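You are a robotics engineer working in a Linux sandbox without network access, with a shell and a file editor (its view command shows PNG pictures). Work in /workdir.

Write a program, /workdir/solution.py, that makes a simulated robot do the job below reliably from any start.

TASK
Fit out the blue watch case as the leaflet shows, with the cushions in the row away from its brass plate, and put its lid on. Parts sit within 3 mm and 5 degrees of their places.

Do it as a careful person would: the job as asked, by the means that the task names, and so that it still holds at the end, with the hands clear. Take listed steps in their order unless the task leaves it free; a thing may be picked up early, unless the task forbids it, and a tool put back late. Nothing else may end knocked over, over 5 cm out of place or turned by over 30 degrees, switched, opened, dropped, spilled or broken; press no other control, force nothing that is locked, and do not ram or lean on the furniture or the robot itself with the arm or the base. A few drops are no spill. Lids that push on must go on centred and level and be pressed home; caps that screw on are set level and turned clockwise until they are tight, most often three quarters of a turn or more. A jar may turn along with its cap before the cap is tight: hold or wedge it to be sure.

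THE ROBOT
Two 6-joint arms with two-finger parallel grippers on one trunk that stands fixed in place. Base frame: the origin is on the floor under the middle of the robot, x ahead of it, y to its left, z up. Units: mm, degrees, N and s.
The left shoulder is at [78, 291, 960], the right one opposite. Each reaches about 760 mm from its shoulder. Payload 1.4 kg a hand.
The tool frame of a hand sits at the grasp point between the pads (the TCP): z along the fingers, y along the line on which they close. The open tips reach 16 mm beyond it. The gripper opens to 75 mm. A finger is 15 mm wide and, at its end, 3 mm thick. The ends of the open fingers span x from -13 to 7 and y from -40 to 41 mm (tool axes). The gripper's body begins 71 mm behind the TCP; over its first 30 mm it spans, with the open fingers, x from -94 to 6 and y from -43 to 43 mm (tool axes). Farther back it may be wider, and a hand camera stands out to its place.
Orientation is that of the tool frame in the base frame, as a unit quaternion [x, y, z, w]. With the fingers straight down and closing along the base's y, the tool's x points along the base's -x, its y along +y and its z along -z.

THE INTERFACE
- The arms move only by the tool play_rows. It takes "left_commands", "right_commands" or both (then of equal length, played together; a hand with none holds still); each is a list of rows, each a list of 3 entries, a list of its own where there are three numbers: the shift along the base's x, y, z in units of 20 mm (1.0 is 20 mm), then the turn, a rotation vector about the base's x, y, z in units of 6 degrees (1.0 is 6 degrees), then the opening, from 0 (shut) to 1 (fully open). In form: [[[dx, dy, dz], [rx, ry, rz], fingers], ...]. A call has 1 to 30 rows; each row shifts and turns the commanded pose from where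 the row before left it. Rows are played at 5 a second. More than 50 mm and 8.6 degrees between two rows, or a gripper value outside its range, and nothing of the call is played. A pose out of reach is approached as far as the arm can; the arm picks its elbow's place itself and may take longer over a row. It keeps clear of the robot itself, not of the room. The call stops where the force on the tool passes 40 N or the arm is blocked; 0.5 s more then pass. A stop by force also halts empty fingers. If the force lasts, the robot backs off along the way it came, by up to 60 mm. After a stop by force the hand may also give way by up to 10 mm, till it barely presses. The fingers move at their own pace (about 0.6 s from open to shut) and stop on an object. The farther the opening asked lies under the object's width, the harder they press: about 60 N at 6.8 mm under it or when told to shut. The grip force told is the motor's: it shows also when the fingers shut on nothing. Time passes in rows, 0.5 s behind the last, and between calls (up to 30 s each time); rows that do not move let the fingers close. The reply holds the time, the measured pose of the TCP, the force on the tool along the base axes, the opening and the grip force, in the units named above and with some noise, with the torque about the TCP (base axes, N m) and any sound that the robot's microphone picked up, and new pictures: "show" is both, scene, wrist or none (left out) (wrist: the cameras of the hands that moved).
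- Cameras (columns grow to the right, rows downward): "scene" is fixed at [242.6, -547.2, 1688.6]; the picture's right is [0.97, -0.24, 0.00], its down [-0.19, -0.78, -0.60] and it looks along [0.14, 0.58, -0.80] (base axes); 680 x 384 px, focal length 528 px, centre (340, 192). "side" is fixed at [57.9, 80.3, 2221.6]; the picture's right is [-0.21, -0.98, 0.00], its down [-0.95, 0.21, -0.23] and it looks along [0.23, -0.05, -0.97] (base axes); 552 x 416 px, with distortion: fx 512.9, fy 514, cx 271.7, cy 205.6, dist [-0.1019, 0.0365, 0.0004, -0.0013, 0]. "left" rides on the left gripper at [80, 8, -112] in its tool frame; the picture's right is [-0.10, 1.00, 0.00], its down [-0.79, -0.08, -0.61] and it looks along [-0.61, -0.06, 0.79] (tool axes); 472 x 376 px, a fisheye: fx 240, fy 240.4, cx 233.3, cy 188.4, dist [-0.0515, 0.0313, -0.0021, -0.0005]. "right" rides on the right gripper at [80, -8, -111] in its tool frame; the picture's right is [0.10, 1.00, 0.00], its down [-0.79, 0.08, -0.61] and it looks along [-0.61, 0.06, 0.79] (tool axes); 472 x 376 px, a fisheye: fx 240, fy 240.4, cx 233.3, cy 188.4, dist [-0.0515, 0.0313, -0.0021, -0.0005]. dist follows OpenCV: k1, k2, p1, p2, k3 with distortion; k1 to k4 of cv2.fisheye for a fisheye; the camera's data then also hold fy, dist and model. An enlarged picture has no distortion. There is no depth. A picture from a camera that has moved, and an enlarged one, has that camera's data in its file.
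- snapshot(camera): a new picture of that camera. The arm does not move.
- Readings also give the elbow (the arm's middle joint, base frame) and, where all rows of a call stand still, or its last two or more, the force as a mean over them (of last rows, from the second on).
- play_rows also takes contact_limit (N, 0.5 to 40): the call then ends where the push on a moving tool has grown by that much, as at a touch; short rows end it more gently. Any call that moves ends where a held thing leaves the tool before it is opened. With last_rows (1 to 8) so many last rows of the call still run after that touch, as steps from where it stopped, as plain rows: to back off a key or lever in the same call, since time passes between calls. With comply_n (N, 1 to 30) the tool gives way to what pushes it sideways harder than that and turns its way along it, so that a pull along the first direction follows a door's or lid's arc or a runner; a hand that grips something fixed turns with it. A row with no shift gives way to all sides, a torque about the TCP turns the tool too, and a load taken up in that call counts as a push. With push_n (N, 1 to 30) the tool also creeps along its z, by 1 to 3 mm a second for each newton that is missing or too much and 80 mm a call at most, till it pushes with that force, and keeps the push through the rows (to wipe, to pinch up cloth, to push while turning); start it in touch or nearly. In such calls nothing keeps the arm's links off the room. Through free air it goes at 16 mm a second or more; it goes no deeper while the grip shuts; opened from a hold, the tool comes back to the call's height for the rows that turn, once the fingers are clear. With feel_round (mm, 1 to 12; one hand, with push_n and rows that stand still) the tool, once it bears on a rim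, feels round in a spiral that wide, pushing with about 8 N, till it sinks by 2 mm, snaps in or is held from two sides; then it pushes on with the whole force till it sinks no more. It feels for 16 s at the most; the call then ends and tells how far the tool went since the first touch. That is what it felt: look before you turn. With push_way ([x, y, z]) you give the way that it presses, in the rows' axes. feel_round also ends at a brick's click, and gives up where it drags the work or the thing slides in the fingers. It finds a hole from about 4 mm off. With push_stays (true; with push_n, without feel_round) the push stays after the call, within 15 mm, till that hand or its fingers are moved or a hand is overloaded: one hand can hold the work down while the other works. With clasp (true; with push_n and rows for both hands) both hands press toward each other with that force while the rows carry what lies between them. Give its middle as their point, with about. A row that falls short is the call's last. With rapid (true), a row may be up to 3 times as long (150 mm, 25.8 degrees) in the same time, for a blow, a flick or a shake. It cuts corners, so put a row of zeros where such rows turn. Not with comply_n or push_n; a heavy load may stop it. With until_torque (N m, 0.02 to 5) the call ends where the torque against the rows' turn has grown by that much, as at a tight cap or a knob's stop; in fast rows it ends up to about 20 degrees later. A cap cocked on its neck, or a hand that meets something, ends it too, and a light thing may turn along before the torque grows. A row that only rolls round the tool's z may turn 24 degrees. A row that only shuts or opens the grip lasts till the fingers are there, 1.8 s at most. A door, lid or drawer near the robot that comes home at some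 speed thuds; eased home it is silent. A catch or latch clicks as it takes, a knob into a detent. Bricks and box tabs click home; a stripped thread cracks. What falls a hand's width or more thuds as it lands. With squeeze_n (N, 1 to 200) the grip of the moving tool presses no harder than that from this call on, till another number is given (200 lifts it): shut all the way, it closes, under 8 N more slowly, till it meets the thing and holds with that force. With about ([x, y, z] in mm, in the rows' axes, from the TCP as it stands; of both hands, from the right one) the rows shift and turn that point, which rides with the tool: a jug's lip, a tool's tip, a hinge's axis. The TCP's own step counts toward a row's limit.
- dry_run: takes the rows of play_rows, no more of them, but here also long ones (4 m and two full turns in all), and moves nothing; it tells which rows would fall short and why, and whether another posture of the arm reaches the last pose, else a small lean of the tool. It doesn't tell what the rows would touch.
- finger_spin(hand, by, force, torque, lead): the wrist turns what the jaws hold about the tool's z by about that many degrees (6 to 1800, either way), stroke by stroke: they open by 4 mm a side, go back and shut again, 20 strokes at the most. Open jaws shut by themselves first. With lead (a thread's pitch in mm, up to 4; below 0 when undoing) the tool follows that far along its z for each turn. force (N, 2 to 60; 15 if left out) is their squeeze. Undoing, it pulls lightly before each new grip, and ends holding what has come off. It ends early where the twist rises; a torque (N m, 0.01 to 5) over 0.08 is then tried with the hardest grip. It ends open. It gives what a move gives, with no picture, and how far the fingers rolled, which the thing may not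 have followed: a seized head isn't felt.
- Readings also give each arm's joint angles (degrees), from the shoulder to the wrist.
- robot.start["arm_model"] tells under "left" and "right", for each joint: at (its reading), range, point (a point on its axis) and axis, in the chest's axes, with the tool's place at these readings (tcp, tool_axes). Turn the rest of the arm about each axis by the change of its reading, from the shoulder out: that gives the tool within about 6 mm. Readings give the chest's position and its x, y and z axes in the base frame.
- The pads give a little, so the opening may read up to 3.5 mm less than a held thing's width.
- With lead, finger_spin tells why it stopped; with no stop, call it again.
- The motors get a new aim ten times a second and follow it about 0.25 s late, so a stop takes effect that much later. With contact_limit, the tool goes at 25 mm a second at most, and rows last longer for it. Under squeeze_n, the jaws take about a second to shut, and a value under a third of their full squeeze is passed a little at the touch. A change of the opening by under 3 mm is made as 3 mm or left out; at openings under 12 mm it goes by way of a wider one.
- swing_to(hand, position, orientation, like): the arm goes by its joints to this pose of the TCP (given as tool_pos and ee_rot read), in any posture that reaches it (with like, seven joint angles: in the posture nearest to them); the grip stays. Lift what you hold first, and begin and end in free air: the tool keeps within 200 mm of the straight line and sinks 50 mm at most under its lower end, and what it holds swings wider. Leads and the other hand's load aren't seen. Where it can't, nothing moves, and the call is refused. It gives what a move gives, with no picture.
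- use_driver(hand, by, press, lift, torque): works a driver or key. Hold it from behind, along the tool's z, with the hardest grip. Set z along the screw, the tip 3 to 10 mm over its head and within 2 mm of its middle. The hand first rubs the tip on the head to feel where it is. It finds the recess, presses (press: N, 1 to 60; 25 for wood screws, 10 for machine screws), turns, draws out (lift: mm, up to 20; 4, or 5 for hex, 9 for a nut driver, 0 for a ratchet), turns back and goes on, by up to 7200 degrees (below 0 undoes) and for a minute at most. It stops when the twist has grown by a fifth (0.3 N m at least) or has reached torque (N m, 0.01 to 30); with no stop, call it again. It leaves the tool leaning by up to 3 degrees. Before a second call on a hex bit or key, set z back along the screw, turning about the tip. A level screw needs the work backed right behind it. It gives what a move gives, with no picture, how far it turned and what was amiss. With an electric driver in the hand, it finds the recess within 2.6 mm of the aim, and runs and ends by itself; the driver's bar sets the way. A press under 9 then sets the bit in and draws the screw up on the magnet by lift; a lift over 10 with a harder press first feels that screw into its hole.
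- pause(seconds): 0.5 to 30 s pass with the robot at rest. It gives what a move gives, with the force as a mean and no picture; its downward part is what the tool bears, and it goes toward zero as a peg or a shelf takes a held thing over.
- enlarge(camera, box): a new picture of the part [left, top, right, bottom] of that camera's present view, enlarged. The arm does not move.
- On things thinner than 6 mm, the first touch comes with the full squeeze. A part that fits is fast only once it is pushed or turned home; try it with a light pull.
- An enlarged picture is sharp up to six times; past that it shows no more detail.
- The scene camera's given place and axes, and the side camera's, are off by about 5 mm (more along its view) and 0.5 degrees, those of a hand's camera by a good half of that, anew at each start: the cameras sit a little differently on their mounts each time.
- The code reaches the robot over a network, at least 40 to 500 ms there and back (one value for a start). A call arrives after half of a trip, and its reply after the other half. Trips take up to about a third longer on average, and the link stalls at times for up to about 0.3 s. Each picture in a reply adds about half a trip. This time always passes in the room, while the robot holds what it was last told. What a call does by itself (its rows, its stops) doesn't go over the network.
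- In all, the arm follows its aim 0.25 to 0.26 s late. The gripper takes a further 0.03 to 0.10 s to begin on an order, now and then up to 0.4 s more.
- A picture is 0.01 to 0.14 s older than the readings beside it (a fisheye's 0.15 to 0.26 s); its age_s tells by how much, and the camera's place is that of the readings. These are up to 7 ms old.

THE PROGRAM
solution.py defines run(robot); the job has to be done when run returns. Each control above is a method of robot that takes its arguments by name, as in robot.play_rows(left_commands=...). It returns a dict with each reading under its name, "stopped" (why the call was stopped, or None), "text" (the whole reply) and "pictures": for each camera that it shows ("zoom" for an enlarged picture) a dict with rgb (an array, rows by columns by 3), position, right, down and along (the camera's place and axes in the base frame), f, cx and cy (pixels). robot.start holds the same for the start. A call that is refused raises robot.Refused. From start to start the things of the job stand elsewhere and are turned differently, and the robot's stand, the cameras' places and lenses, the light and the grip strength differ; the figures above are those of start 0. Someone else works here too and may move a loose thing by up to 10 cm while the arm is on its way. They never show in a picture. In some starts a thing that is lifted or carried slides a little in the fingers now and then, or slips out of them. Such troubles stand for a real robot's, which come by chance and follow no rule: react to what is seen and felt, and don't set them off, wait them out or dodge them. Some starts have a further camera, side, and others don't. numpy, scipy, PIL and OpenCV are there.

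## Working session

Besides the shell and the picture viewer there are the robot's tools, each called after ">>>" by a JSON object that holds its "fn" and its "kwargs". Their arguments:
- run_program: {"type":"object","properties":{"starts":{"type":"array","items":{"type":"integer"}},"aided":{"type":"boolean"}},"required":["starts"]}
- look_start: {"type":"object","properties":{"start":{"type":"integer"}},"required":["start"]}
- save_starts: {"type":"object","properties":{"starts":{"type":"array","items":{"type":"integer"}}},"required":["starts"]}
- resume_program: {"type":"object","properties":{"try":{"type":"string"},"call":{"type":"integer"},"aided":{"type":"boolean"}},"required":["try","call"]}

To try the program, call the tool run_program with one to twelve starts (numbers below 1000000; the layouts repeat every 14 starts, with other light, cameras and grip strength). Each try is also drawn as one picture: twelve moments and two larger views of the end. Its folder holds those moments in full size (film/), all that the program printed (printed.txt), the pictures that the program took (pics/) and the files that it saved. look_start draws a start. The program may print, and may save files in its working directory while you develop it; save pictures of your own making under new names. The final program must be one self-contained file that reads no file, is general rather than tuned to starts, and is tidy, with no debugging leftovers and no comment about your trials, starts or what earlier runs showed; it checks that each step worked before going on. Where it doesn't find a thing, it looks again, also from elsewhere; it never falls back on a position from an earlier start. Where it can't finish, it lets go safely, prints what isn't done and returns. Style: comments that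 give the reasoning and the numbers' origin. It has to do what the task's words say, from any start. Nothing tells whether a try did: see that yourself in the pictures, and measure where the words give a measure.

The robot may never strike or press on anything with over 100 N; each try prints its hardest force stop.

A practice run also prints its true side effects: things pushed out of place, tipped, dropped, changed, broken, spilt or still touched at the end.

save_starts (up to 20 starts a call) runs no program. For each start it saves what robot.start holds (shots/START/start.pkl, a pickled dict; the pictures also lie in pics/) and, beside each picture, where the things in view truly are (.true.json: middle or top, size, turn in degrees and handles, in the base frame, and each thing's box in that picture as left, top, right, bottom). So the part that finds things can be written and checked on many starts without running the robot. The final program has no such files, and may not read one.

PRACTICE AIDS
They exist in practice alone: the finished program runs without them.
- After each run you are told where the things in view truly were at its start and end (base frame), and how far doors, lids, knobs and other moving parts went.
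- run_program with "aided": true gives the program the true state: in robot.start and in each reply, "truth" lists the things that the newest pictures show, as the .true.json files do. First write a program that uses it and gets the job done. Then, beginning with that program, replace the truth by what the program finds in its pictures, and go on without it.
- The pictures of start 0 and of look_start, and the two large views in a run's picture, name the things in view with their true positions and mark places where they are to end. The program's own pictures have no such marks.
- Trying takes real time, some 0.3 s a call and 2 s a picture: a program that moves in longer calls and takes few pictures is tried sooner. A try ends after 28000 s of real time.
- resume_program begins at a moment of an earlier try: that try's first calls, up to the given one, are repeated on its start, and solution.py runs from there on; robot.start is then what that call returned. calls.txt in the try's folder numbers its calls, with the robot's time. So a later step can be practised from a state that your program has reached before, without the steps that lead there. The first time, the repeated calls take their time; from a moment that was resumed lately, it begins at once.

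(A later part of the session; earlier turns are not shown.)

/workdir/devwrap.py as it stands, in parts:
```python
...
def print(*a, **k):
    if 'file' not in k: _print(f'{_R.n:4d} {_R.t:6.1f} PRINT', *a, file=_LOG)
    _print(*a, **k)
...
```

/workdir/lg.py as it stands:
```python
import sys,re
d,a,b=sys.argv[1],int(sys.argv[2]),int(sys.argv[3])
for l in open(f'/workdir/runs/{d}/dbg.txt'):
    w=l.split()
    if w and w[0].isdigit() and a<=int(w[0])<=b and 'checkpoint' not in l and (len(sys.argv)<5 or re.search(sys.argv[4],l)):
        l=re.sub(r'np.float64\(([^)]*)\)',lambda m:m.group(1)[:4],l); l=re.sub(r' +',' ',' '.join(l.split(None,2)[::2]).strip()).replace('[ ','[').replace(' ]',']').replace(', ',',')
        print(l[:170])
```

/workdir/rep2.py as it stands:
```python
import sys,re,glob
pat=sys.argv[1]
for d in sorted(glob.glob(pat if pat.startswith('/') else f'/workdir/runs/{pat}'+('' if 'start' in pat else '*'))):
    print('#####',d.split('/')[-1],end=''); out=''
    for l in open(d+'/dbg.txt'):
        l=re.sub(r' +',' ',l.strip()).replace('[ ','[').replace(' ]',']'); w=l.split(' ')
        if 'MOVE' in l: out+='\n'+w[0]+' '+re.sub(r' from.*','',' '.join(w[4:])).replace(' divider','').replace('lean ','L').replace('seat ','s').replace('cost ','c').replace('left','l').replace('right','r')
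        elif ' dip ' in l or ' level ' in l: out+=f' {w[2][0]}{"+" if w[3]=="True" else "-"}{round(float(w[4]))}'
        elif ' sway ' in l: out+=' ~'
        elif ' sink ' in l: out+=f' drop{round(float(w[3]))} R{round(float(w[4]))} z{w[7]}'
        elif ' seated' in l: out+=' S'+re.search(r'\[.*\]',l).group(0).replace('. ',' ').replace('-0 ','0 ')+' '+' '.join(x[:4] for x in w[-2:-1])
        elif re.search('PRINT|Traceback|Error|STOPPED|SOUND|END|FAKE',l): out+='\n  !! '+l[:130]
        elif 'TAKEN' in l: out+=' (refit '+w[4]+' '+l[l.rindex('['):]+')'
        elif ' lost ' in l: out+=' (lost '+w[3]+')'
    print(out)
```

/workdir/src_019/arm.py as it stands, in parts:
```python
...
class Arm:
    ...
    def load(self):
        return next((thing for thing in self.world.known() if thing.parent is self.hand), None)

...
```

```bash
cd /workdir; cat src/plan.py src/kin.py
```

```text
from find import *
# ------------------------------------------------------------------------------------------------
# Planning: which hand takes a thing how, and where it puts it
# ------------------------------------------------------------------------------------------------

# The leaflet's steps, in the case's axes: the brass plate is on the side of -y.
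CELLS = (-90, -30, 30, 90)
SEATS = ([('long divider', pose([0, 0, FLOOR]))]
         + [('short divider', pose([x, 0, FLOOR], yaw=90)) for x in (-PITCH, 0, PITCH)]
         + [('cushion', pose([x, 30, FLOOR])) for x in CELLS]
         + [('roll', pose([CELLS[0] + x, -30, FLOOR])) for x in (-18.6, 18.6, 0)]
         + [('pad', pose([CELLS[1], -30, FLOOR])), ('coffer', pose([CELLS[3], -30, FLOOR])),
            ('lid', pose([0, 0, SHELL]))])

# These come down tilted toward the dividers, which give way and are lower than the liner: mm on their 55.
DIPS = {'roll': (0, 9), 'pad': (-9, 9), 'coffer': (-9, 9)}

HIGH = 2.5          # a hold of this cost serves to take a part out of the case again
ROUGH = 3           # a hold of this cost only serves to fetch a thing from the end of the arm's reach
# Where the fingertips go on each kind: x, y, z, the headings, the width between the pads, a cost. The
# jaws close across the heading and turn a thing square if that is askew. At heading 0 the camera
# is on the side of -x. Each hold also serves after the turns that leave the thing alike.
HOLDS = {
    'long divider': [(x, 0, z, (0,), 4, abs(x + 22) / 50) for x, z in
                     ((-90, 9), (-75, 9), (-45, 13.5), (-20, 9), (15, 9), (45, 13.5), (75, 9))],
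    'short divider': [(x, 0, 13.5, (0,), 4, abs(x - 30) / 80) for x in (-42, -26, 30, 42)],
    'cushion': [(0, 0, 27, (90,), 44, 0), (0, 0, 27, (0,), 54.5, 0.5), (0, 0, 33, (90,), 44, HIGH),
                (0, 0, 36, (90,), 44, HIGH), (0, 0, 26, (68, 112), 54, ROUGH), (0, 0, 26, both(22), 60, ROUGH)],
    'roll': [(0, 0, 26, (90,), 18, 0), (0, 0, 26, (0,), 55, 0.5), (0, 0, 34, (0,), 55, HIGH),
             (0, 0, 25, (68, 112), 25, ROUGH)],
    'pad': [(0, 0, 27, (0,), 55, 0), (0, 0, 34, (0,), 55, HIGH)],
    'coffer': [(0, 0, 20, (0,), 55, 0)],
    'lid': [(x, 0, 42, (0,), 16, abs(x) / 10) for x in (-10, 0, 10)]
           + [(x, 0, 40, (-22, 0, 22), 22, ROUGH) for x in both(22)],
    'case': [(x, y, 20, (0,), 8.5, abs(x) / 90) for x in CELLS for y in both(62.2)]
            + [(x, y, 20, (90,), 8.5, 1) for x in both(122.2) for y in both(30)],
}
LEANS = (-10, 0, 10, 20, 28, 35, 42, 48, 54, 60, 66)
TIP = 16.0          # from the TCP to the fingertips
DROP = 24.0         # a part let go this far above its seat is still 4 mm deep between the dividers
HOVER = 45.0        # a hand looks from this far above where it grips or lets go

# The leaflet leans back behind the case; this is the room that it may take, with y away from the robot.
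LEAFLET = Shape(Solid(prism([(95, 0), (300, 0), (300, 250), (220, 250)], both(170)) @ rot([0, 0, -90]), 'paper'))


def alike(kind):
    """The turns after which a kind looks the same."""
    return [pose(yaw=yaw) for yaw in range(0, 360, SYMMETRY.get(kind, 180))]


def entering(kind, goal):
    """A part's pose at its seat with the tilt at which it comes down, which takes more reach."""
    return nudged(goal, np.r_[0, 0, 0, np.degrees(np.cross(UP, np.r_[DIPS.get(kind, (0, 0)), 0]) / 55)])


class Grips:
    """All ways to hold a kind: the jaws' poses in its axes, their widths and costs."""

    def __init__(self, kind):
        rows = [(turn @ pose([x, y, z], hand_axes(heading, lean)) @ pose([0, 0, -TIP]), width, lean, cost)
                for x, y, z, headings, width, cost in HOLDS[kind]
                for turn in alike(kind) for heading in headings for lean in LEANS]
        self.local, self.width, lean, cost = map(np.array, zip(*rows))
        self.opening = np.minimum(self.width + np.where(cost == HIGH, 10, 16), 75.0)
        self.rough = cost == ROUGH
        self.cost = cost + ((lean - 12) / 22) ** 2      # a little lean shows both the thing and its place best
        self.seat_cost = np.where(self.rough, np.inf, self.cost)
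        if kind in SMALL:       # with much lean the camera looks along the cell's top, and can't judge how far off it is
            self.seat_cost += (np.maximum(lean - 22, 0) / 12) ** 2
        if kind in ('cushion', 'roll'):     # they have play along the case's x, so the jaws must centre them that way
            self.seat_cost[abs(self.local[:, 0, 1]) < 0.5] = np.inf


GRIPS = {kind: Grips(kind) for kind in HOLDS}


def release(width):
    """The opening at which the jaws let go; under 12 mm they would first open wider."""
    return np.maximum(width + 7, 16)


def hand_points(gap):
    """Points on the hand in the tool's axes. Those on its body and camera lie 6 mm outside them."""
    stations = np.vstack([np.linspace(*FINGER[:2], 9), np.linspace(*FINGER[1:], 7)[1:]])
    fingers = [(x, side * (gap / 2 + y), z) for z, x0, x1, y0, y1 in stations
               for x in (x0, x1) for y in (y0, y1) for side in both(1)]
    body = corners((-100, -60, -20, 16), (-62, -31, 0, 31, 62), (-58, -105))
    camera = corners((62, 80, 98), (-26, -9, 9, 26), (-94, -112, -130))
    return np.array(fingers + body + camera)


def outline(shape):
    """Points every 10 mm round a shape's footprint, a little above its foot."""
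    low, high = shape.low, shape.high
    xs, ys = (np.linspace(low[k], high[k], int((high[k] - low[k]) / 10) + 2) for k in (0, 1))
    return np.array(corners(xs, ys[[0, -1]], (8, 20)) + corners(xs[[0, -1]], ys, (8, 20)))


def clearance(points, obstacles, enough=12.0):
    """The least distance of each set of points from the obstacles, as far as it is under enough."""
    flat = points.reshape(-1, 3)
    least = np.full(len(flat), enough)
    for shape, T in obstacles:
        local = apply(inv(T), flat)
        near = np.flatnonzero(((local > shape.low - enough) & (local < shape.high + enough)).all(1))
        for solid in shape.solids if len(near) else ():
            distance = (local[near] @ solid.planes[:, :3].T + solid.planes[:, 3]).max(1)
            least[near] = np.minimum(least[near], distance)
    return least.reshape(points.shape[:-1]).min(-1)


def reach_cost(hand, jaws, rise=HOVER, least=3):
    """Nothing with 35 mm to spare. A nearly stretched arm swings, and has no room for corrections."""
    spare = np.minimum(hand.spare(jaws), hand.spare(raised(jaws, rise)))
    return np.where(spare > least, (np.maximum(35 - spare, 0) / 12) ** 2, np.inf)


class Move:
    """One carry: a hand holds a thing by a grip, and takes it to a goal (in the case's axes for a seat)."""

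    def __init__(self, cost, hand, thing, grip, goal, seat=None):
        grips = GRIPS[thing.kind]
        self.cost, self.hand, self.thing, self.goal, self.seat = cost, hand, thing, goal, seat
        self.local, self.width, self.opening = grips.local[grip], grips.width[grip], grips.opening[grip]
        self.rough, self.origin, self.attempts = grips.rough[grip], (thing.parent, thing.local), 0


def cheapest(moves):
    return min(moves, key=lambda move: move.cost)


class Planner:
    def __init__(self, world, case):
        self.world, self.case = world, case
        self.leaflet = (LEAFLET, case.T @ pose(yaw=0 if case.T[0, 1] > 0 else 180))
        # The table is known to be there wherever things stood at first, and between them.
        feet = np.vstack([apply(thing.T, outline(thing.shape))[:, :2] for thing in world.known()])
        self.table, self.bounds = ConvexHull(feet).equations, (feet.min(0), feet.max(0))
        self.doubts = {(hand, kind): np.zeros(len(GRIPS[kind].cost)) for hand in world.hands for kind in GRIPS}

    def doubt(self, move):
        """A grip that has failed costs more from now on, and so do those near it."""
        apart = [norm(twist_to(move.local, local)) for local in GRIPS[move.thing.kind].local]
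        self.doubts[move.hand, move.thing.kind] += 1.5 * np.exp(-np.square(apart) / 200)

    def obstacles(self, without=()):
        return [(thing.shape, thing.T) for thing in self.world.known() if thing not in without] + [self.leaflet]

    def on_table(self, points, over=0.0):
        return (points[..., :2] @ self.table[:, :2].T + self.table[:, 2]).max((-1, -2)) < over

    @staticmethod
    def room(jaws, gaps, obstacles):
        """The hand's clearance from the table and the obstacles, at each pose and opening."""
        least = np.zeros(len(jaws))
        for gap in set(gaps):
            points = apply(jaws[gaps == gap], hand_points(gap))
            least[gaps == gap] = np.minimum(clearance(points, obstacles), points[..., 2].min(1) - TABLE_Z)
        return least

    def table_cost(self, hand, kind, T, obstacles, usable=True):
        """For each grip, the cost of taking or leaving a thing that rests at T."""
        grips = GRIPS[kind]
        jaws = T[..., None, :, :] @ grips.local
        cost = np.where(usable, reach_cost(hand, jaws) + self.doubts[hand, kind], np.inf)
        open_to = np.broadcast_to(grips.opening, cost.shape)
        maybe = np.isfinite(cost)
        room = self.room(jaws[maybe], open_to[maybe], obstacles)
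        cost[maybe] += np.where(room > 1.5, np.maximum(6 - room, 0), np.inf)
        return cost

    def drop(self, thing, goal, local, width):
        """How far above a seat the hand must let go, for its fingers to stay off the walls and the other parts."""
        heights = np.arange(0.0, 30)
        jaws = (self.case.T @ pose(np.outer(heights, UP)) @ goal)[:, None] @ local
        gaps = np.broadcast_to(release(width), jaws.shape[:2])
        room = self.room(jaws.reshape(-1, 4, 4), gaps.ravel(), self.obstacles([thing])).reshape(gaps.shape)
        return np.where(room[-1] > 0.5, ((room <= 0.5) * (heights + 1)[:, None]).max(0), np.inf)

    def seat_costs(self, thing, seat):
        """The seat's poses that look alike, and for each hand the cost of each of them with each grip."""
        grips = GRIPS[thing.kind]
        goals = np.array([SEATS[seat][1] @ turn for turn in alike(thing.kind)])
        costs = {}
        for hand in self.world.hands:
            jaws = (self.case.T @ entering(thing.kind, goals))[:, None] @ grips.local
            costs[hand] = reach_cost(hand, jaws, 55) + grips.seat_cost
            for goal, cost in zip(goals, costs[hand]):
                maybe = np.isfinite(cost)
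                if maybe.any():
                    drop = self.drop(thing, goal, grips.local[maybe], grips.width[maybe])
                    cost[maybe] += np.where(drop < DROP, drop / 8, np.inf)
        return goals, costs

    def take_costs(self, thing, without=()):
        obstacles = self.obstacles(without)
        return {hand: self.table_cost(hand, thing.kind, thing.T, obstacles) for hand in self.world.hands}

    def to_seat(self, things, seat):
        """The best first move that brings one of these things to a seat, directly or by way of a free spot."""
        goals, seating = self.seat_costs(things[0], seat)
        taking = {thing: self.take_costs(thing) for thing in things}
        moves = []
        for thing in things:
            for hand, cost in taking[thing].items():
                total = seating[hand] + cost
                goal, grip = np.unravel_index(total.argmin(), total.shape)
                moves.append(Move(total.min(), hand, thing, grip, goals[goal], seat))
        least = min(cost.min() for cost in seating.values())
        if 'divider' not in things[0].kind and cheapest(moves).cost > least + 3:    # a divider can't stand on its own
            grips = GRIPS[things[0].kind]
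            moves += self.to_spot(min(things, key=lambda thing: np.min([*taking[thing].values()] + grips.cost)), seat)
        return cheapest(moves)

    def to_spot(self, thing, seat):
        """For each hand, the best move of a thing to a free spot from which it is easy to seat."""
        seating = {hand: cost.min(0) for hand, cost in self.seat_costs(thing, seat)[1].items()}
        least = np.min([*seating.values()])
        spots, obstacles = self.free_spots(thing), self.obstacles([thing])
        onward = np.min([self.table_cost(hand, thing.kind, spots, obstacles, cost < least + 3) + cost
                         for hand, cost in seating.items()], (0, 2))
        moves = []
        for hand, first in self.take_costs(thing).items():
            first = first + GRIPS[thing.kind].cost
            total = (self.table_cost(hand, thing.kind, spots, obstacles, first < first.min() + 4) + first) / 2
            # Where no spot will do at once, one that is nearer to the robot is a step forward.
            total += (np.minimum(onward, 15 + spots[:, 0, 3] / 20) + norm(spots[:, :3, 3] - thing.T[:3, 3]) / 400)[:, None] + 2
            if total.size:
                spot, grip = np.unravel_index(total.argmin(), total.shape)
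                moves.append(Move(total.min(), hand, thing, grip, spots[spot]))
        return moves

    def make_room(self, thing, others):
        """Moves that take away the one of the other parts that is most in the way of the best grip on a thing."""
        grips = GRIPS[thing.kind]
        cost = np.min([*self.take_costs(thing, others).values()], 0) + grips.cost
        if not others or not np.isfinite(cost).any():
            return []
        points = apply(thing.T @ grips.local[cost.argmin()], hand_points(grips.opening[cost.argmin()]))
        other = min(others, key=lambda other: clearance(points, [(other.shape, other.T)]))
        return self.to_spot(other, [kind for kind, _ in SEATS].index(other.kind))

    def free_spots(self, thing):
        """Level poses on the table, anywhere and close by, with 15 mm of room round the thing."""
        rng = self.world.rng
        places = np.vstack([rng.uniform(*self.bounds, (3000, 2)), rng.normal(thing.T[:2, 3], 60, (1000, 2))])
        yaws = np.r_[rng.uniform(0, 360, 3000), rng.normal(yaw_of(thing.T), 30, 1000)]
        spots = rng.permutation(pose(np.c_[places, np.full(4000, TABLE_Z)], yaw=yaws))
        spots = spots[self.on_table(apply(spots, 0.6 * thing.shape.points))]
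        return spots[clearance(apply(spots, outline(thing.shape)), self.obstacles([thing]), 20) >= 15][:400]

    def case_cost(self, poses, seats):
        """How awkward the remaining seats are to reach, for each pose of the case."""
        total = np.zeros(len(poses))
        for seat in seats:
            kind, place = SEATS[seat]
            grips, costs = GRIPS[kind], []
            racked = [thing for thing in self.world.known() if thing.kind == kind and thing.parent not in (None, self.case)]
            for hand in self.world.hands:
                cost = grips.seat_cost
                if racked:      # a divider goes in as it was taken from the holder
                    cost = cost + self.table_cost(hand, kind, racked[0].T, self.obstacles())
                usable = np.flatnonzero(cost < 12)
                for turn in alike(kind) if racked else alike(kind)[:1]:
                    jaws = (poses @ entering(kind, place @ turn))[:, None] @ grips.local[usable]
                    costs.append((reach_cost(hand, jaws, 55) + cost[usable]).min(1, initial=np.inf))
            total += np.minimum(np.min(costs, 0), 60 if seat == seats[0] else 15)
        return total

    def case_room(self):
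        return clearance(apply(self.case.T, outline(self.case.shape)), self.obstacles(self.world.family(self.case)))

    def shift_case(self, seats):
        """The best slide of the case for the remaining seats; its cost is what it gains, with a minus sign."""
        case, rng = self.case, self.world.rng
        others, rim = self.obstacles(self.world.family(case)), outline(case.shape)
        twists = rng.normal(size=(3000, 6)) * [1, 1, 0, 0, 0, 0.3] * rng.choice([15, 40, 90], (3000, 1))
        keep_off = min(self.case_room(), 8)
        for share in (1, 0.75, 0.5, 0.25):
            points = apply(nudged(case.T, share * twists), rim)
            twists = twists[self.on_table(points, 10) & (clearance(points, others) >= (11 if share == 1 else keep_off - 1))]
        twists = np.vstack([np.zeros(6), twists[:200]])
        poses = nudged(case.T, twists)
        cost = self.case_cost(poses, seats) + (norm(twists[:, :3]) + 3 * abs(twists[:, 5])) / 40
        cost[0] += 10 * (keep_off < 1)      # it touches something, and would push that along
        moves = []
        for index in np.argsort(cost)[:10]:
            for hand in self.world.hands:
                total = (self.table_cost(hand, 'case', case.T, self.obstacles())
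                         + self.table_cost(hand, 'case', poses[index], others) + GRIPS['case'].cost)
                moves.append(Move(cost[index] - cost[0] + total.min() / 3, hand, case, total.argmin(), poses[index]))
        return cheapest(moves)
from geo import *
# ------------------------------------------------------------------------------------------------
# The arm's geometry, as robot.start["arm_model"] gives it for both arms
# ------------------------------------------------------------------------------------------------

PIVOT = {'left': np.array([60.0, 300.0, 960.0]), 'right': np.array([60.0, -300.0, 960.0])}
SHOULDER, UPPER_ARM, FOREARM, KNUCKLE = 20.0, 264.0, 252.25, 74.0
WRIST = np.array([-44.0, 0.0, -166.3])      # where the last two axes cross, in the tool's axes


def hand_axes(heading, lean):
    """Fingers down and leaning forward, toward heading, about the line on which they close."""
    return rot([0, 0, heading]) @ rot([0, -lean, 0]) @ np.diag([-1.0, 1.0, -1.0])


def posture(side, T):
    """For tool poses: a point on each joint's axis, the axes, and the reach that is left (mm)."""
    wrist, z = apply(T, WRIST), T[..., :3, 2]
    out = unit((wrist - PIVOT[side]) * [1, 1, 0])
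    across = np.cross(UP, out)
    link = unit(z - across * dot(z, across)[..., None])
    knuckle, shoulder = wrist - KNUCKLE * link, PIVOT[side] + SHOULDER * out
    span = knuckle - shoulder
    bend = np.arccos(np.clip((dot(span, span) - UPPER_ARM ** 2 - FOREARM ** 2) / (2 * UPPER_ARM * FOREARM), -1, 1))
    lift = (np.arctan2(dot(span, out), span[..., 2])
            - np.arctan2(FOREARM * np.sin(bend), UPPER_ARM + FOREARM * np.cos(bend)))
    elbow = shoulder + UPPER_ARM * (np.sin(lift)[..., None] * out + np.cos(lift)[..., None] * UP)
    swivel = np.cross(across, link)
    elbow_angle = np.degrees(bend) + 13.8       # the forearm is cranked by this much
    pitch = wrap(np.degrees(np.arctan2(dot(link, out), link[..., 2]) - lift) - elbow_angle)
    roll = np.degrees(np.arctan2(dot(np.cross(swivel, T[..., :3, 0]), z), dot(swivel, T[..., :3, 0])))
    # A degree to a joint's end counts like 3 mm to the stretched arm.
    spare = np.min([UPPER_ARM + FOREARM - norm(span), 3 * (88 - abs(pitch)), 3 * (118 - abs(roll)),
                    3 * (165 - elbow_angle)], 0)
    return (PIVOT[side], shoulder, elbow, knuckle, wrist, wrist), (UP, across, across, across, swivel, z), spare
```

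>>> {"fn": "run_program", "kwargs": {"starts": [0,2,7,11]}}

```text
start 0: the program ran to its end; ended at 1306 s after 755 calls; force stops 0; side effects: none; picture: runs/020_start0/film.png
truly, at the start (base frame, mm): watch case middle [537.0, 152.0, 758.0], turned -92.0 degrees; long divider middle [389.0, 127.0, 762.0], turned -108.0 degrees; short divider middle [359.0, 137.0, 762.0], turned -108.0 degrees; short divider middle [328.0, 147.0, 762.0], turned -108.0 degrees; short divider middle [298.0, 158.0, 762.0], turned -108.0 degrees; watch cushion middle [699.0, -119.0, 761.0], turned 28.0 degrees; watch cushion middle [298.0, 22.0, 761.0], turned 45.0 degrees; watch cushion middle [530.0, -23.0, 761.0], turned -89.0 degrees; watch cushion middle [568.0, -117.0, 761.0], turned -81.0 degrees; ring roll middle [479.0, -125.0, 760.0], turned -59.0 degrees; ring roll middle [365.0, -213.0, 760.0], turned 131.0 degrees; ring roll middle [532.0, -224.0, 760.0], turned 67.0 degrees; cufflink pad middle [379.0, -123.0, 760.0], turned -129.0 degrees; stud coffer middle [292.0, -139.0, 761.0], turned -87.0 degrees; case lid middle [423.0, 452.0, 767.0], turned -151.0 degrees; divider holder middle [344.0, 142.0, 749.0], turned -108.0 degrees
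truly, at the end (base frame, mm): watch case middle [527.0, 157.0, 758.0], turned -94.0 degrees; long divider middle [528.0, 157.0, 760.0], turned -95.0 degrees; short divider middle [532.0, 217.0, 760.0], turned 176.0 degrees; short divider middle [523.0, 97.0, 760.0], turned -5.0 degrees; short divider middle [527.0, 156.0, 760.0], turned 176.0 degrees; watch cushion middle [550.0, 65.0, 767.0], turned 85.0 degrees; watch cushion middle [564.0, 244.0, 767.0], turned 85.0 degrees; watch cushion middle [559.0, 185.0, 767.0], turned -94.0 degrees; watch cushion middle [555.0, 126.0, 767.0], turned -95.0 degrees; ring roll middle [507.0, 268.0, 766.0], turned 85.0 degrees; ring roll middle [504.0, 230.0, 766.0], turned -95.0 degrees; ring roll middle [505.0, 249.0, 766.0], turned 85.0 degrees; cufflink pad middle [500.0, 188.0, 766.0], turned 176.0 degrees; stud coffer middle [490.0, 70.0, 767.0], turned -94.0 degrees; case lid middle [528.0, 156.0, 796.0], turned 86.0 degrees; thumb nut middle [350.0, 625.0, 747.0], turned -90.0 degrees
Setback: stopped in row 5 (right hand): the held thing left the tool; the commanded pose is now the measured one.
The roll has slipped out of the hand.
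The case is fitted out and its lid is on.

start 2: the program ran to its end; ended at 1251 s after 785 calls; force stops 0; side effects: none; picture: runs/020_start2/film.png
truly, at the start (base frame, mm): watch case middle [545.0, 114.0, 758.0], turned -89.0 degrees; long divider middle [447.0, 154.0, 762.0], turned -91.0 degrees; short divider middle [415.0, 154.0, 762.0], turned -91.0 degrees; short divider middle [383.0, 155.0, 762.0], turned -91.0 degrees; short divider middle [351.0, 155.0, 762.0], turned -91.0 degrees; watch cushion middle [492.0, -57.0, 761.0], turned 99.0 degrees; watch cushion middle [720.0, -190.0, 761.0], turned -82.0 degrees; watch cushion middle [628.0, -76.0, 761.0], turned -93.0 degrees; watch cushion middle [479.0, -243.0, 761.0], turned -119.0 degrees; ring roll middle [640.0, -245.0, 760.0], turned -19.0 degrees; ring roll middle [451.0, -129.0, 760.0], turned 175.0 degrees; ring roll middle [569.0, -198.0, 760.0], turned -94.0 degrees; cufflink pad middle [344.0, -58.0, 760.0], turned -177.0 degrees; stud coffer middle [333.0, -246.0, 761.0], turned 16.0 degrees; case lid middle [541.0, 407.0, 767.0], turned -4.0 degrees; divider holder middle [399.0, 154.0, 749.0], turned -91.0 degrees
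truly, at the end (base frame, mm): watch case middle [544.0, 111.0, 758.0], turned -89.0 degrees; long divider middle [545.0, 111.0, 760.0], turned -89.0 degrees; short divider middle [545.0, 110.0, 760.0], turned 1.0 degrees; short divider middle [544.0, 171.0, 760.0], turned 1.0 degrees; watch cushion middle [574.0, 142.0, 767.0], turned 91.0 degrees; watch cushion middle [576.0, 23.0, 767.0], turned -89.0 degrees; watch cushion middle [575.0, 82.0, 767.0], turned -89.0 degrees; ring roll middle [514.0, 200.0, 766.0], turned 91.0 degrees; ring roll middle [513.0, 219.0, 766.0], turned -89.0 degrees; ring roll middle [514.0, 182.0, 766.0], turned -89.0 degrees; cufflink pad middle [514.0, 139.0, 766.0], turned -179.0 degrees; stud coffer middle [517.0, 20.0, 767.0], turned 91.0 degrees; case lid middle [546.0, 110.0, 796.0], turned -89.0 degrees; thumb nut middle [400.0, 575.0, 747.0], turned -90.0 degrees; thumb nut middle [400.0, 635.0, 747.0], turned -90.0 degrees; bearing cap middle [400.0, 705.0, 746.0], turned -90.0 degrees
Setback: the cushion has been moved.
The case is fitted out and its lid is on.

start 7: the program ran to its end; ended at 1134 s after 702 calls; force stops 0; side effects: none; picture: runs/020_start7/film.png
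truly, at the start (base frame, mm): watch case middle [590.0, 19.0, 758.0], turned -86.0 degrees; long divider middle [444.0, -8.0, 762.0], turned -67.0 degrees; short divider middle [415.0, -20.0, 762.0], turned -67.0 degrees; short divider middle [385.0, -33.0, 762.0], turned -67.0 degrees; short divider middle [356.0, -45.0, 762.0], turned -67.0 degrees; watch cushion middle [729.0, -311.0, 761.0], turned 102.0 degrees; watch cushion middle [650.0, -271.0, 761.0], turned -4.0 degrees; watch cushion middle [653.0, -195.0, 761.0], turned -107.0 degrees; watch cushion middle [489.0, -362.0, 761.0], turned 34.0 degrees; ring roll middle [357.0, -277.0, 760.0], turned -32.0 degrees; ring roll middle [567.0, -252.0, 760.0], turned -101.0 degrees; ring roll middle [367.0, -168.0, 760.0], turned -177.0 degrees; cufflink pad middle [461.0, -180.0, 760.0], turned 69.0 degrees; stud coffer middle [373.0, -360.0, 761.0], turned 157.0 degrees; case lid middle [470.0, 307.0, 767.0], turned -54.0 degrees; thumb nut middle [400.0, 475.0, 747.0], turned -90.0 degrees
truly, at the end (base frame, mm): watch case middle [537.0, 6.0, 758.0], turned -70.0 degrees; long divider middle [538.0, 7.0, 760.0], turned -70.0 degrees; short divider middle [518.0, 64.0, 760.0], turned 20.0 degrees; short divider middle [538.0, 7.0, 760.0], turned -160.0 degrees; short divider middle [558.0, -50.0, 760.0], turned -160.0 degrees; watch cushion middle [596.0, -68.0, 767.0], turned 110.0 degrees; watch cushion middle [576.0, -11.0, 767.0], turned 110.0 degrees; watch cushion middle [555.0, 47.0, 767.0], turned -69.0 degrees; ring roll middle [486.0, 66.0, 766.0], turned -70.0 degrees; ring roll middle [480.0, 83.0, 766.0], turned -70.0 degrees; ring roll middle [473.0, 99.0, 766.0], turned -70.0 degrees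; cufflink pad middle [500.0, 26.0, 766.0], turned 20.0 degrees; stud coffer middle [539.0, -87.0, 767.0], turned 109.0 degrees; case lid middle [539.0, 6.0, 796.0], turned -70.0 degrees; thumb nut middle [400.0, 535.0, 747.0], turned -90.0 degrees; bearing cap middle [400.0, 605.0, 746.0], turned -90.0 degrees
Setback: the case has been moved.
Not in place: roll.

start 11: the program ran to its end; ended at 1472 s after 865 calls; force stops 0; side effects: none; picture: runs/020_start11/film.png
truly, at the start (base frame, mm): watch case middle [669.0, -6.0, 758.0], turned -124.0 degrees; long divider middle [591.0, 122.0, 762.0], turned -131.0 degrees; short divider middle [567.0, 143.0, 762.0], turned -131.0 degrees; short divider middle [543.0, 164.0, 762.0], turned -131.0 degrees; short divider middle [518.0, 185.0, 762.0], turned -131.0 degrees; watch cushion middle [582.0, -173.0, 761.0], turned -128.0 degrees; watch cushion middle [675.0, -351.0, 761.0], turned -26.0 degrees; watch cushion middle [482.0, -156.0, 761.0], turned -98.0 degrees; watch cushion middle [476.0, -343.0, 761.0], turned 124.0 degrees; ring roll middle [349.0, 34.0, 760.0], turned -157.0 degrees; ring roll middle [335.0, -161.0, 760.0], turned 156.0 degrees; ring roll middle [407.0, -84.0, 760.0], turned -72.0 degrees; cufflink pad middle [426.0, 65.0, 760.0], turned -96.0 degrees; stud coffer middle [299.0, -95.0, 761.0], turned 135.0 degrees; case lid middle [792.0, 222.0, 767.0], turned -41.0 degrees
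truly, at the end (base frame, mm): watch case middle [498.0, -158.0, 758.0], turned -110.0 degrees; long divider middle [499.0, -158.0, 760.0], turned -110.0 degrees; short divider middle [520.0, -102.0, 760.0], turned 160.0 degrees; short divider middle [478.0, -214.0, 760.0], turned 160.0 degrees; short divider middle [499.0, -158.0, 760.0], turned 160.0 degrees; watch cushion middle [516.0, -197.0, 767.0], turned -110.0 degrees; watch cushion middle [496.0, -253.0, 767.0], turned -109.0 degrees; watch cushion middle [557.0, -86.0, 767.0], turned -111.0 degrees; watch cushion middle [538.0, -139.0, 767.0], turned 69.0 degrees; ring roll middle [502.0, -63.0, 766.0], turned 70.0 degrees; ring roll middle [509.0, -46.0, 766.0], turned 70.0 degrees; ring roll middle [496.0, -82.0, 766.0], turned -110.0 degrees; cufflink pad middle [482.0, -120.0, 766.0], turned 160.0 degrees; stud coffer middle [440.0, -232.0, 767.0], turned 70.0 degrees; case lid middle [499.0, -158.0, 796.0], turned -110.0 degrees
Setback: stopped in row 6 (right hand): the held thing left the tool; the commanded pose is now the measured one.
The cushion has slipped out of the hand.
The case is fitted out and its lid is on.
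```

```bash
cd /workdir; python3 rep2.py 020 2>&1 | cut -c1-220 | head -230
```

```text
##### 020_start0 (lost coffer)
33 long l L10 s0 c0.05 d+24 l+23 drop0 R5 z-0.
79 short l L20 s1 c0.32 d+21 l+24 drop0 R4 z0.2
124 short l L20 s2 c0.5 d+24 l+25 drop0 R4 z-0.2
171 short l L28 s3 c0.53 ~ d+27 ~ l-46 (refit case [-8.8 1.4 0.2 -0.1 -0.2 -3.3]) d+22 l+24 drop0 R11 z4.
235 cushion l L20 s4 c0.88 d+27 l+27 drop5 R0 z4.8 S[0 -1.1 0.1 1.8 0.2 0.3] 0.89
270 cushion l L28 s5 c1.55 d+27 l+26 drop7 R1 z8.9 S[-0.4 -0.9 0 1.4 -0.2 1.2] 0.8
304 cushion r L28 sNone c3.74
324 cushion l L20 s6 c1.13 d+28 l+28 drop10 R0 z10.3 S[-1.2 -1.3 0.1 1.8 -0.4 0.3] 0.92
360 cushion r L48 sNone c6.5
380 cushion l L28 s7 c1.78 d+27 l+27 drop9 R1 z10.4 S[-0.3 -0.8 0 2.4 0.3 -0.2] 0.89
414 roll r L10 sNone c3.08
433 roll l L10 s8 c0.79 d+27 l+25 drop8 R1 z8.6 S[-0.4 0.2 0.2 -0.1 0.2 -0.1] 0.99
476 roll r L10 sNone c2.93
  !! 487 844.0 STOPPED stopped in row 5 (right hand): the held thing left the tool; the commanded pose is now the measured one
  !! 487 844.0 PRINT Setback: stopped in row 5 (right hand): the held thing left the tool; the commanded pose is now the measured one.
  !! 490 847.5 PRINT The roll has slipped out of the hand. (lost coffer)
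497 roll r L10 sNone c2.98
517 roll l L10 s9 c0.59 (refit roll [-0.2 -0. 2. -0.1 -0.4 0.]) d+28 l+25 drop0 R4 z-1.3 S[0.6 0.3 -0.3 -0.3 0.4 -0.2] 0.98
564 roll r L10 sNone c4.6
583 roll l L10 s10 c2.15 (refit coffer [0.7 -0.4 -0. 0.1 -0.1 1.4]) d+27 l+25 drop20 R0 z18.5 S[0.6 0.2 0.2 0 0.3 -0.3] 1.0
619 pad l L20 s11 c1.88 (refit pad [0.9 -0. 3.8 0. 0.1 0.]) d+28 l+27 drop11 R1 z14.5 S[0.1 -0.3 0.5 -0.4 0.2 -0.2] 0.88
661 coffer l L20 s12 c1.76 d+30 l+28 drop2 R2 z2.4 S[-0.9 -0.5 0.6 -0.3 0 -0.] 0.85 S[-0.1 0.3 -1 2.4 1 -0.5] 0.74 S[-0.7 0.3 -0.9 2.2 1.2 1.1] 0.82 S[-0.8 0.2 -0.9 2.3 0.3 0.1] 0.91 S[0 0.1 -0.7 2.2 0.5 -0.3] 0.97
710 lid l L20 s13 c0.13 d+30 l+30 drop0 R5 z-0.2 S[0.2 -0.2 0.3 -0.4 0 0.3] 0.84
  !! 755 1305.7 PRINT The case is fitted out and its lid is on.
  !! 755 1305.7 END wall 1994
##### 020_start11 (lost coffer) (lost cushion)
34 case r L28 sNone c-63.5
49 case r L20 sNone c-12.41
62 long r L35 s0 c2.16 ~ d+23 l+24 drop0 R6 z-0.9
108 case r L20 sNone c-6.16
121 short l L48 s1 c5.31 d+22 l+24 drop0 R6 z-0.1
168 short l L35 s2 c4.47 d+24 l+26 ~ drop0 R9 z3.9
214 case r L20 sNone c-11.72
228 short l L35 s3 c4.63 d+23 l+24 drop0 R3 z-0.7
274 cushion r L10 sNone c14.54
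293 cushion l L54 s4 c12.47 d+28 l+27 drop8 R1 z8.4 S[1.2 0 -0.5 1.4 0.4 0.2] 0.81
329 cushion r L10 sNone c11.54
349 cushion l L48 s5 c8.95 d+30 l+29 drop10 R0 z12.1 S[-1.2 -0.3 -0.6 0.8 -0.8 -1.] 0.86
383 cushion r L28 sNone c10.68
403 case r L20 sNone c-7.17
417 cushion r L10 sNone c8.75
  !! 426 738.0 STOPPED stopped in row 6 (right hand): the held thing left the tool; the commanded pose is now the measured one
  !! 426 738.0 PRINT Setback: stopped in row 6 (right hand): the held thing left the tool; the commanded pose is now the measured one.
  !! 430 742.6 PRINT The cushion has slipped out of the hand.
435 cushion r L10 sNone c8.71
455 cushion l L42 s6 c6.58 d+29 l+28 drop8 R1 z10.5 S[0.5 -0.8 -1 0.6 -0.3 0.3] 0.76
490 case r L28 sNone c-23.82
505 cushion r L35 sNone c4.6
523 cushion r L28 s7 c1.65 (refit cushion [0.2 0.1 1.7 0.1 1.4 0.]) d+28 l+28 drop7 R1 z6.8 S[0.1 -0.8 -0.3 2 -0.2 0.8] 0.83
557 case r L10 sNone c-9.57
571 roll r L28 s8 c1.78 d+28 l+21 drop8 R1 z10.6 S[-0.1 0.1 0.7 0 0 0.] 0.98
611 roll r L20 s9 c0.76 d+28 l+27 drop6 R1 z7.5 S[-0.1 -0.2 0.5 -0.3 -2.8 -0.1] 0.92
652 roll r L20 s10 c3.08 d-30 l+22 drop19 R0 z15.8 S[0.2 -0.1 -0.1 0 0.1 0.] 0.88
688 pad r L20 s11 c1.26 (refit pad [4.6 0. 11.4 -0. 1.5 -0.]) d+27 l+27 drop0 R5 z0.2 S[-0.3 0.4 1.3 0.3 -0.3 -0.] 0.92
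736 coffer r L10 s12 c1.51 d+27 l+27 drop12 R1 z15.7 S[-0.8 -0.2 1 -0.7 0.1 0.1] 0.8 S[1.6 0.3 -0.9 1.2 0 -0.4] 0.96 S[-1.9 0.9 -1 1.6 0 -1.3] 0.91 S[0.4 0 -0.9 1.1 0.1 -0.3] 0.89 S[0.1 0.6 -0.9 2.1 -0.3 1.3] 0.93
781 lid l L60 sNone c58.07
800 lid l L48 sNone c4.49
819 lid r L10 s13 c0.01 d+29 l+31 drop0 R6 z-0.2 S[0 0.4 0.3 0 -0.1 -0.2] 0.8
  !! 865 1471.9 PRINT The case is fitted out and its lid is on.
  !! 865 1471.9 END wall 2279
##### 020_start2 (lost case) (lost coffer)
35 long l L20 s0 c0.38 ~ d-35 d+18 l+23 drop0 R5 z-0.5
91 short l L20 s1 c0.39 d+23 l+24 drop0 R3 z-0.3
137 short l L28 s2 c0.53 ~ d-35 ~ d+24 l+23 drop0 R4 z-0.3
194 short l L28 s3 c0.66 d+22 l+22 drop0 R4 z-0.7
240 cushion l L28 s4 c2.79 (lost cushion)
  !! 243 388.0 PRINT Setback: the cushion has been moved.
248 cushion r L10 sNone c3.31
268 cushion l L20 s4 c0.88 d+28 l+26 drop9 R0 z10.3 S[-0.3 -0.5 0.2 1.4 -0.1 0.1] 0.9
303 cushion r L20 sNone c3.03
323 cushion l L20 s5 c0.66 d+28 l+28 drop6 R0 z7.2 S[-0.3 -0.8 0 1.8 -0.2 0.3] 0.87
361 cushion r L42 sNone c4.83
380 cushion l L28 s6 c1.4 d+28 l+28 drop6 R0 z6.3 S[-0.8 -0.7 -0.3 0.8 -0.4 0.2] 0.84
418 cushion r L54 sNone c10.0
438 cushion l L35 s7 c3.27 d+28 (refit cushion [-0.1 -0. -0.2 0. 0.8 -0.]) l+24 drop9 R0 z10.9 S[-1.2 -0.7 -0.3 0.2 -0.5 0.3] 0.91
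472 roll r L10 sNone c3.16
492 roll l L20 s8 c1.01 d+28 l+26 drop10 R1 z13. S[-0.3 0 0.2 -0.1 0.3 -0.] 0.93
535 roll r L20 sNone c3.3
555 roll l L20 s9 c0.76 d+28 l+23 drop11 R1 z12.2 S[0.3 0.2 0.2 0 0.1 -0.2] 0.97
596 roll r L35 sNone c5.94
616 roll l L20 s10 c2.38 d+28 l+24 drop21 R0 z17.7 S[0.1 0.3 0.2 -0.2 0 -0.3] 0.9
653 pad l L20 s11 c1.88 d+30 l+28 drop14 R1 z18. S[0.4 -0.3 1.2 0.6 0.2 -0.2] 0.81
695 coffer l L35 s12 c4.9 d+29 l+29 drop21 R1 z22.4 S[-0.3 -0.6 1.1 -0.4 0.3 -1.1] 0.83 S[-0.7 0.5 -0.7 1.6 0.7 -0.3] 0.89 S[-0.5 0.3 -0.8 2.3 0.6 0.2] 0.92 S[-0.6 0 -1.1 1.7 -0.1 -0.] 0.9 S[-1.1 0.1 -1.1 1.8 -0.3 0.3] 0
738 lid l L28 s13 c1.05 d+30 l+30 drop0 R5 z0.3 S[0.4 0.2 0.4 -0.1 0.2 0.1] 0.92
  !! 785 1251.3 PRINT The case is fitted out and its lid is on.
  !! 785 1251.3 END wall 1916
##### 020_start7 (lost case) (lost cushion)
22 case l L28 sNone c-25.24 (lost case) (refit roll [-8.2 -16.6 0.1 -0. -0. 1.])
  !! 26 56.2 PRINT Setback: the case has been moved.
35 case l L28 sNone c-29.87
49 long l L28 s0 c0.87 ~ d-35 d+24 l+26 drop0 R3 z-1.8
106 short l L28 s1 c0.55 d+23 ~ l+24 drop0 R4 z-1.3
152 short r L35 s2 c1.09 d+24 l+25 drop0 R5 z-0.5
199 short r L28 s3 c0.73 d+22 l+22 drop0 R3 z-0.6
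244 cushion r L10 sNone c4.02
262 cushion l L20 s4 c0.88 d+29 l+27 drop8 R0 z8.1 S[0.2 -1 0 1.8 0.1 0.] 0.91
298 cushion r L35 s5 c3.02 d+25 l+26 drop8 R0 z8.5 S[-0.5 -0.5 -0.4 0.2 -0.3 0.7] 0.76
335 cushion r L35 sNone c5.37
353 cushion r L28 s6 c2.83 d+29 l+28 drop5 R0 z3.7 S[-0.3 -0.9 -0.1 2.1 -0.2 0.6] 0.9
388 cushion r L48 sNone c5.24
408 cushion r L28 s7 c1.76 d+27 l+27 drop7 R1 z9.5 S[0.2 -0.7 0.2 1.9 -0.1 0.3] 0.84
444 roll l L28 s8 c1.79 d+29 l+26 drop12 R1 z13.8 (refit roll [-0.6 -1.1 1.1 -0.4 7.6 -0.3]) S[-0.7 -1.2 1.1 -0.3 7.6 -0.3] 0.32 S[-0.1 0.2 0.3 0.2 7.3 -0.6] 0.92 S[-0.1 0.2 0.3 0.2 7.3 -0.6] 0.92
489 roll r L35 s9 c3.14 d+28 l+23 drop6 R2 z8.4 S[0.2 0.1 0 -0.3 0.1 -0.2] 0.94
530 roll r L35 s10 c4.82 d+28 l+22 drop18 R2 z15.2 S[-0.5 0.1 0 -0.4 -0.3 0.1] 0.79
567 pad r L35 s11 c4.27 d+28 l+22 drop14 R0 z15.9 S[-0.7 0 1.1 0.4 -0.2 0.] 0.81
609 coffer r L28 s12 c2.53 d+29 l+24 drop12 R1 z16.4 S[-0.8 -0.8 0.8 -0.2 -0.2 -0.3] 0.88 S[-0.9 0.2 -0.8 2.4 0.3 -0.] 0.88 S[-0.7 0.1 -1 1.6 -0.2 1.] 0.94 S[-0.3 0 -0.9 2.1 -0.5 0.1] 0.89 S[0.7 0.3 -1 1.5 -1 0.4] 0.85
654 lid l L35 s13 c1.09 d+32 l+31 drop0 R2 z0.2 S[1.2 0.2 -0.2 -0.6 0 -0.4] 0.82
  !! 702 1134.2 PRINT Not in place: roll.
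  !! 702 1134.2 END wall 1759
```

```bash
cd /workdir; python3 lg.py 020_start0 476 500 | cut -c1-200; python3 lg.py 020_start11 417 440 | cut -c1-200; python3 - <<'E'
import pickle, numpy as np
np.set_printoptions(precision=1, suppress=True, linewidth=200)
for run,(a,b) in (('020_start0',(483,491)),('020_start11',(422,431))):
    C=pickle.load(open(f'/workdir/runs/{run}/calls.pkl','rb'))
    for n,name,kw,r in C:
        if a<=n<=b: print(n,name,len(kw.get('right_commands',[])), r.get('right_tool_pos'), r.get('right_finger_gap'), r.get('t'), r.get('stopped'))
E
```

```text
476 seated roll [-0.4 0.2 0.2 -0.1 0.2 -0.1] 0.99 37.3
476 === MOVE roll right lean 10 seat None cost 2.93 from [366.9 -214.6 740.5] to [346.3 -70.2 740.] wall 1251
482 grip error [0.6 0.6 0.7 0. 0.2 -0.2]
485 gap 17.4 18 in hand [1.3 -0. -0.8 -0.1 -0.2 -0.4]
487 STOPPED stopped in row 5 (right hand): the held thing left the tool; the commanded pose is now the measured one
487 PRINT Setback: stopped in row 5 (right hand): the held thing left the tool; the commanded pose is now the measured one.
490 PRINT The roll has slipped out of the hand.
494 refit no coffer 9 (0.31,59.55) (0.55,76.64) [-4.5 -0.3 0. -0. 0. -1.6]
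494 lost coffer [292.9 -138.4 741.2]
497 === MOVE roll right lean 10 seat None cost 2.98 from [363.8 -212.8 740.] to [306.2 -71.5 740.] wall 1291
417 === MOVE cushion right lean 10 seat None cost 8.75 from [519.9 -141.9 740.] to [507.8 -142.1 740.] wall 1129
422 grip error [0. -0.5 1.7 0. 0.1 0.2]
425 gap 50.7 54.5 in hand [-2.2 0. -1.6 -0.2 -0.5 0.1]
426 STOPPED stopped in row 6 (right hand): the held thing left the tool; the commanded pose is now the measured one
426 PRINT Setback: stopped in row 6 (right hand): the held thing left the tool; the commanded pose is now the measured one.
430 PRINT The cushion has slipped out of the hand.
435 === MOVE cushion right lean 10 seat None cost 8.71 from [520.5 -144.5 740.] to [505. -138.9 740.] wall 1163
483 play_rows 2 [364.8, -215.3, 777.0] 17.4 838.8 None
484 pause 0 [364.7, -215.3, 777.0] 17.4 840.0 None
485 snapshot 0 None None None None
486 play_rows 6 [365.3, -214.2, 799.5] 17.4 842.5 None
487 play_rows 10 [356.4, -151.0, 846.7] 7.1 844.0 stopped in row 5 (right hand): the held thing left the tool; the commanded pose is now the measured one
488 pause 0 [356.3, -150.8, 846.9] 0.0 845.2 None
489 pause 0 [356.3, -150.8, 846.9] 0.0 846.4 None
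490 pause 0 [356.3, -150.8, 846.9] 0.0 847.5 None
491 play_rows 9 [356.4, -151.2, 893.4] 0.0 850.1 None
422 play_rows 5 [520.5, -149.5, 783.0] 70.6 730.8 None
423 play_rows 2 [519.9, -149.2, 779.4] 50.7 733.2 None
424 pause 0 [519.9, -149.2, 779.4] 50.7 734.4 None
425 snapshot 0 None None None None
426 play_rows 6 [521.3, -149.1, 804.6] 29.1 738.0 stopped in row 6 (right hand): the held thing left the tool; the commanded pose is now the measured one
427 pause 0 [522.3, -149.9, 804.5] 11.2 739.2 None
428 pause 0 [521.5, -148.9, 803.9] 0.0 740.3 None
429 pause 0 [521.5, -148.9, 803.9] 0.0 741.5 None
430 pause 0 [521.5, -148.9, 803.9] 0.0 742.6 None
431 play_rows 9 [521.5, -148.3, 845.8] 0.0 745.1 None
```

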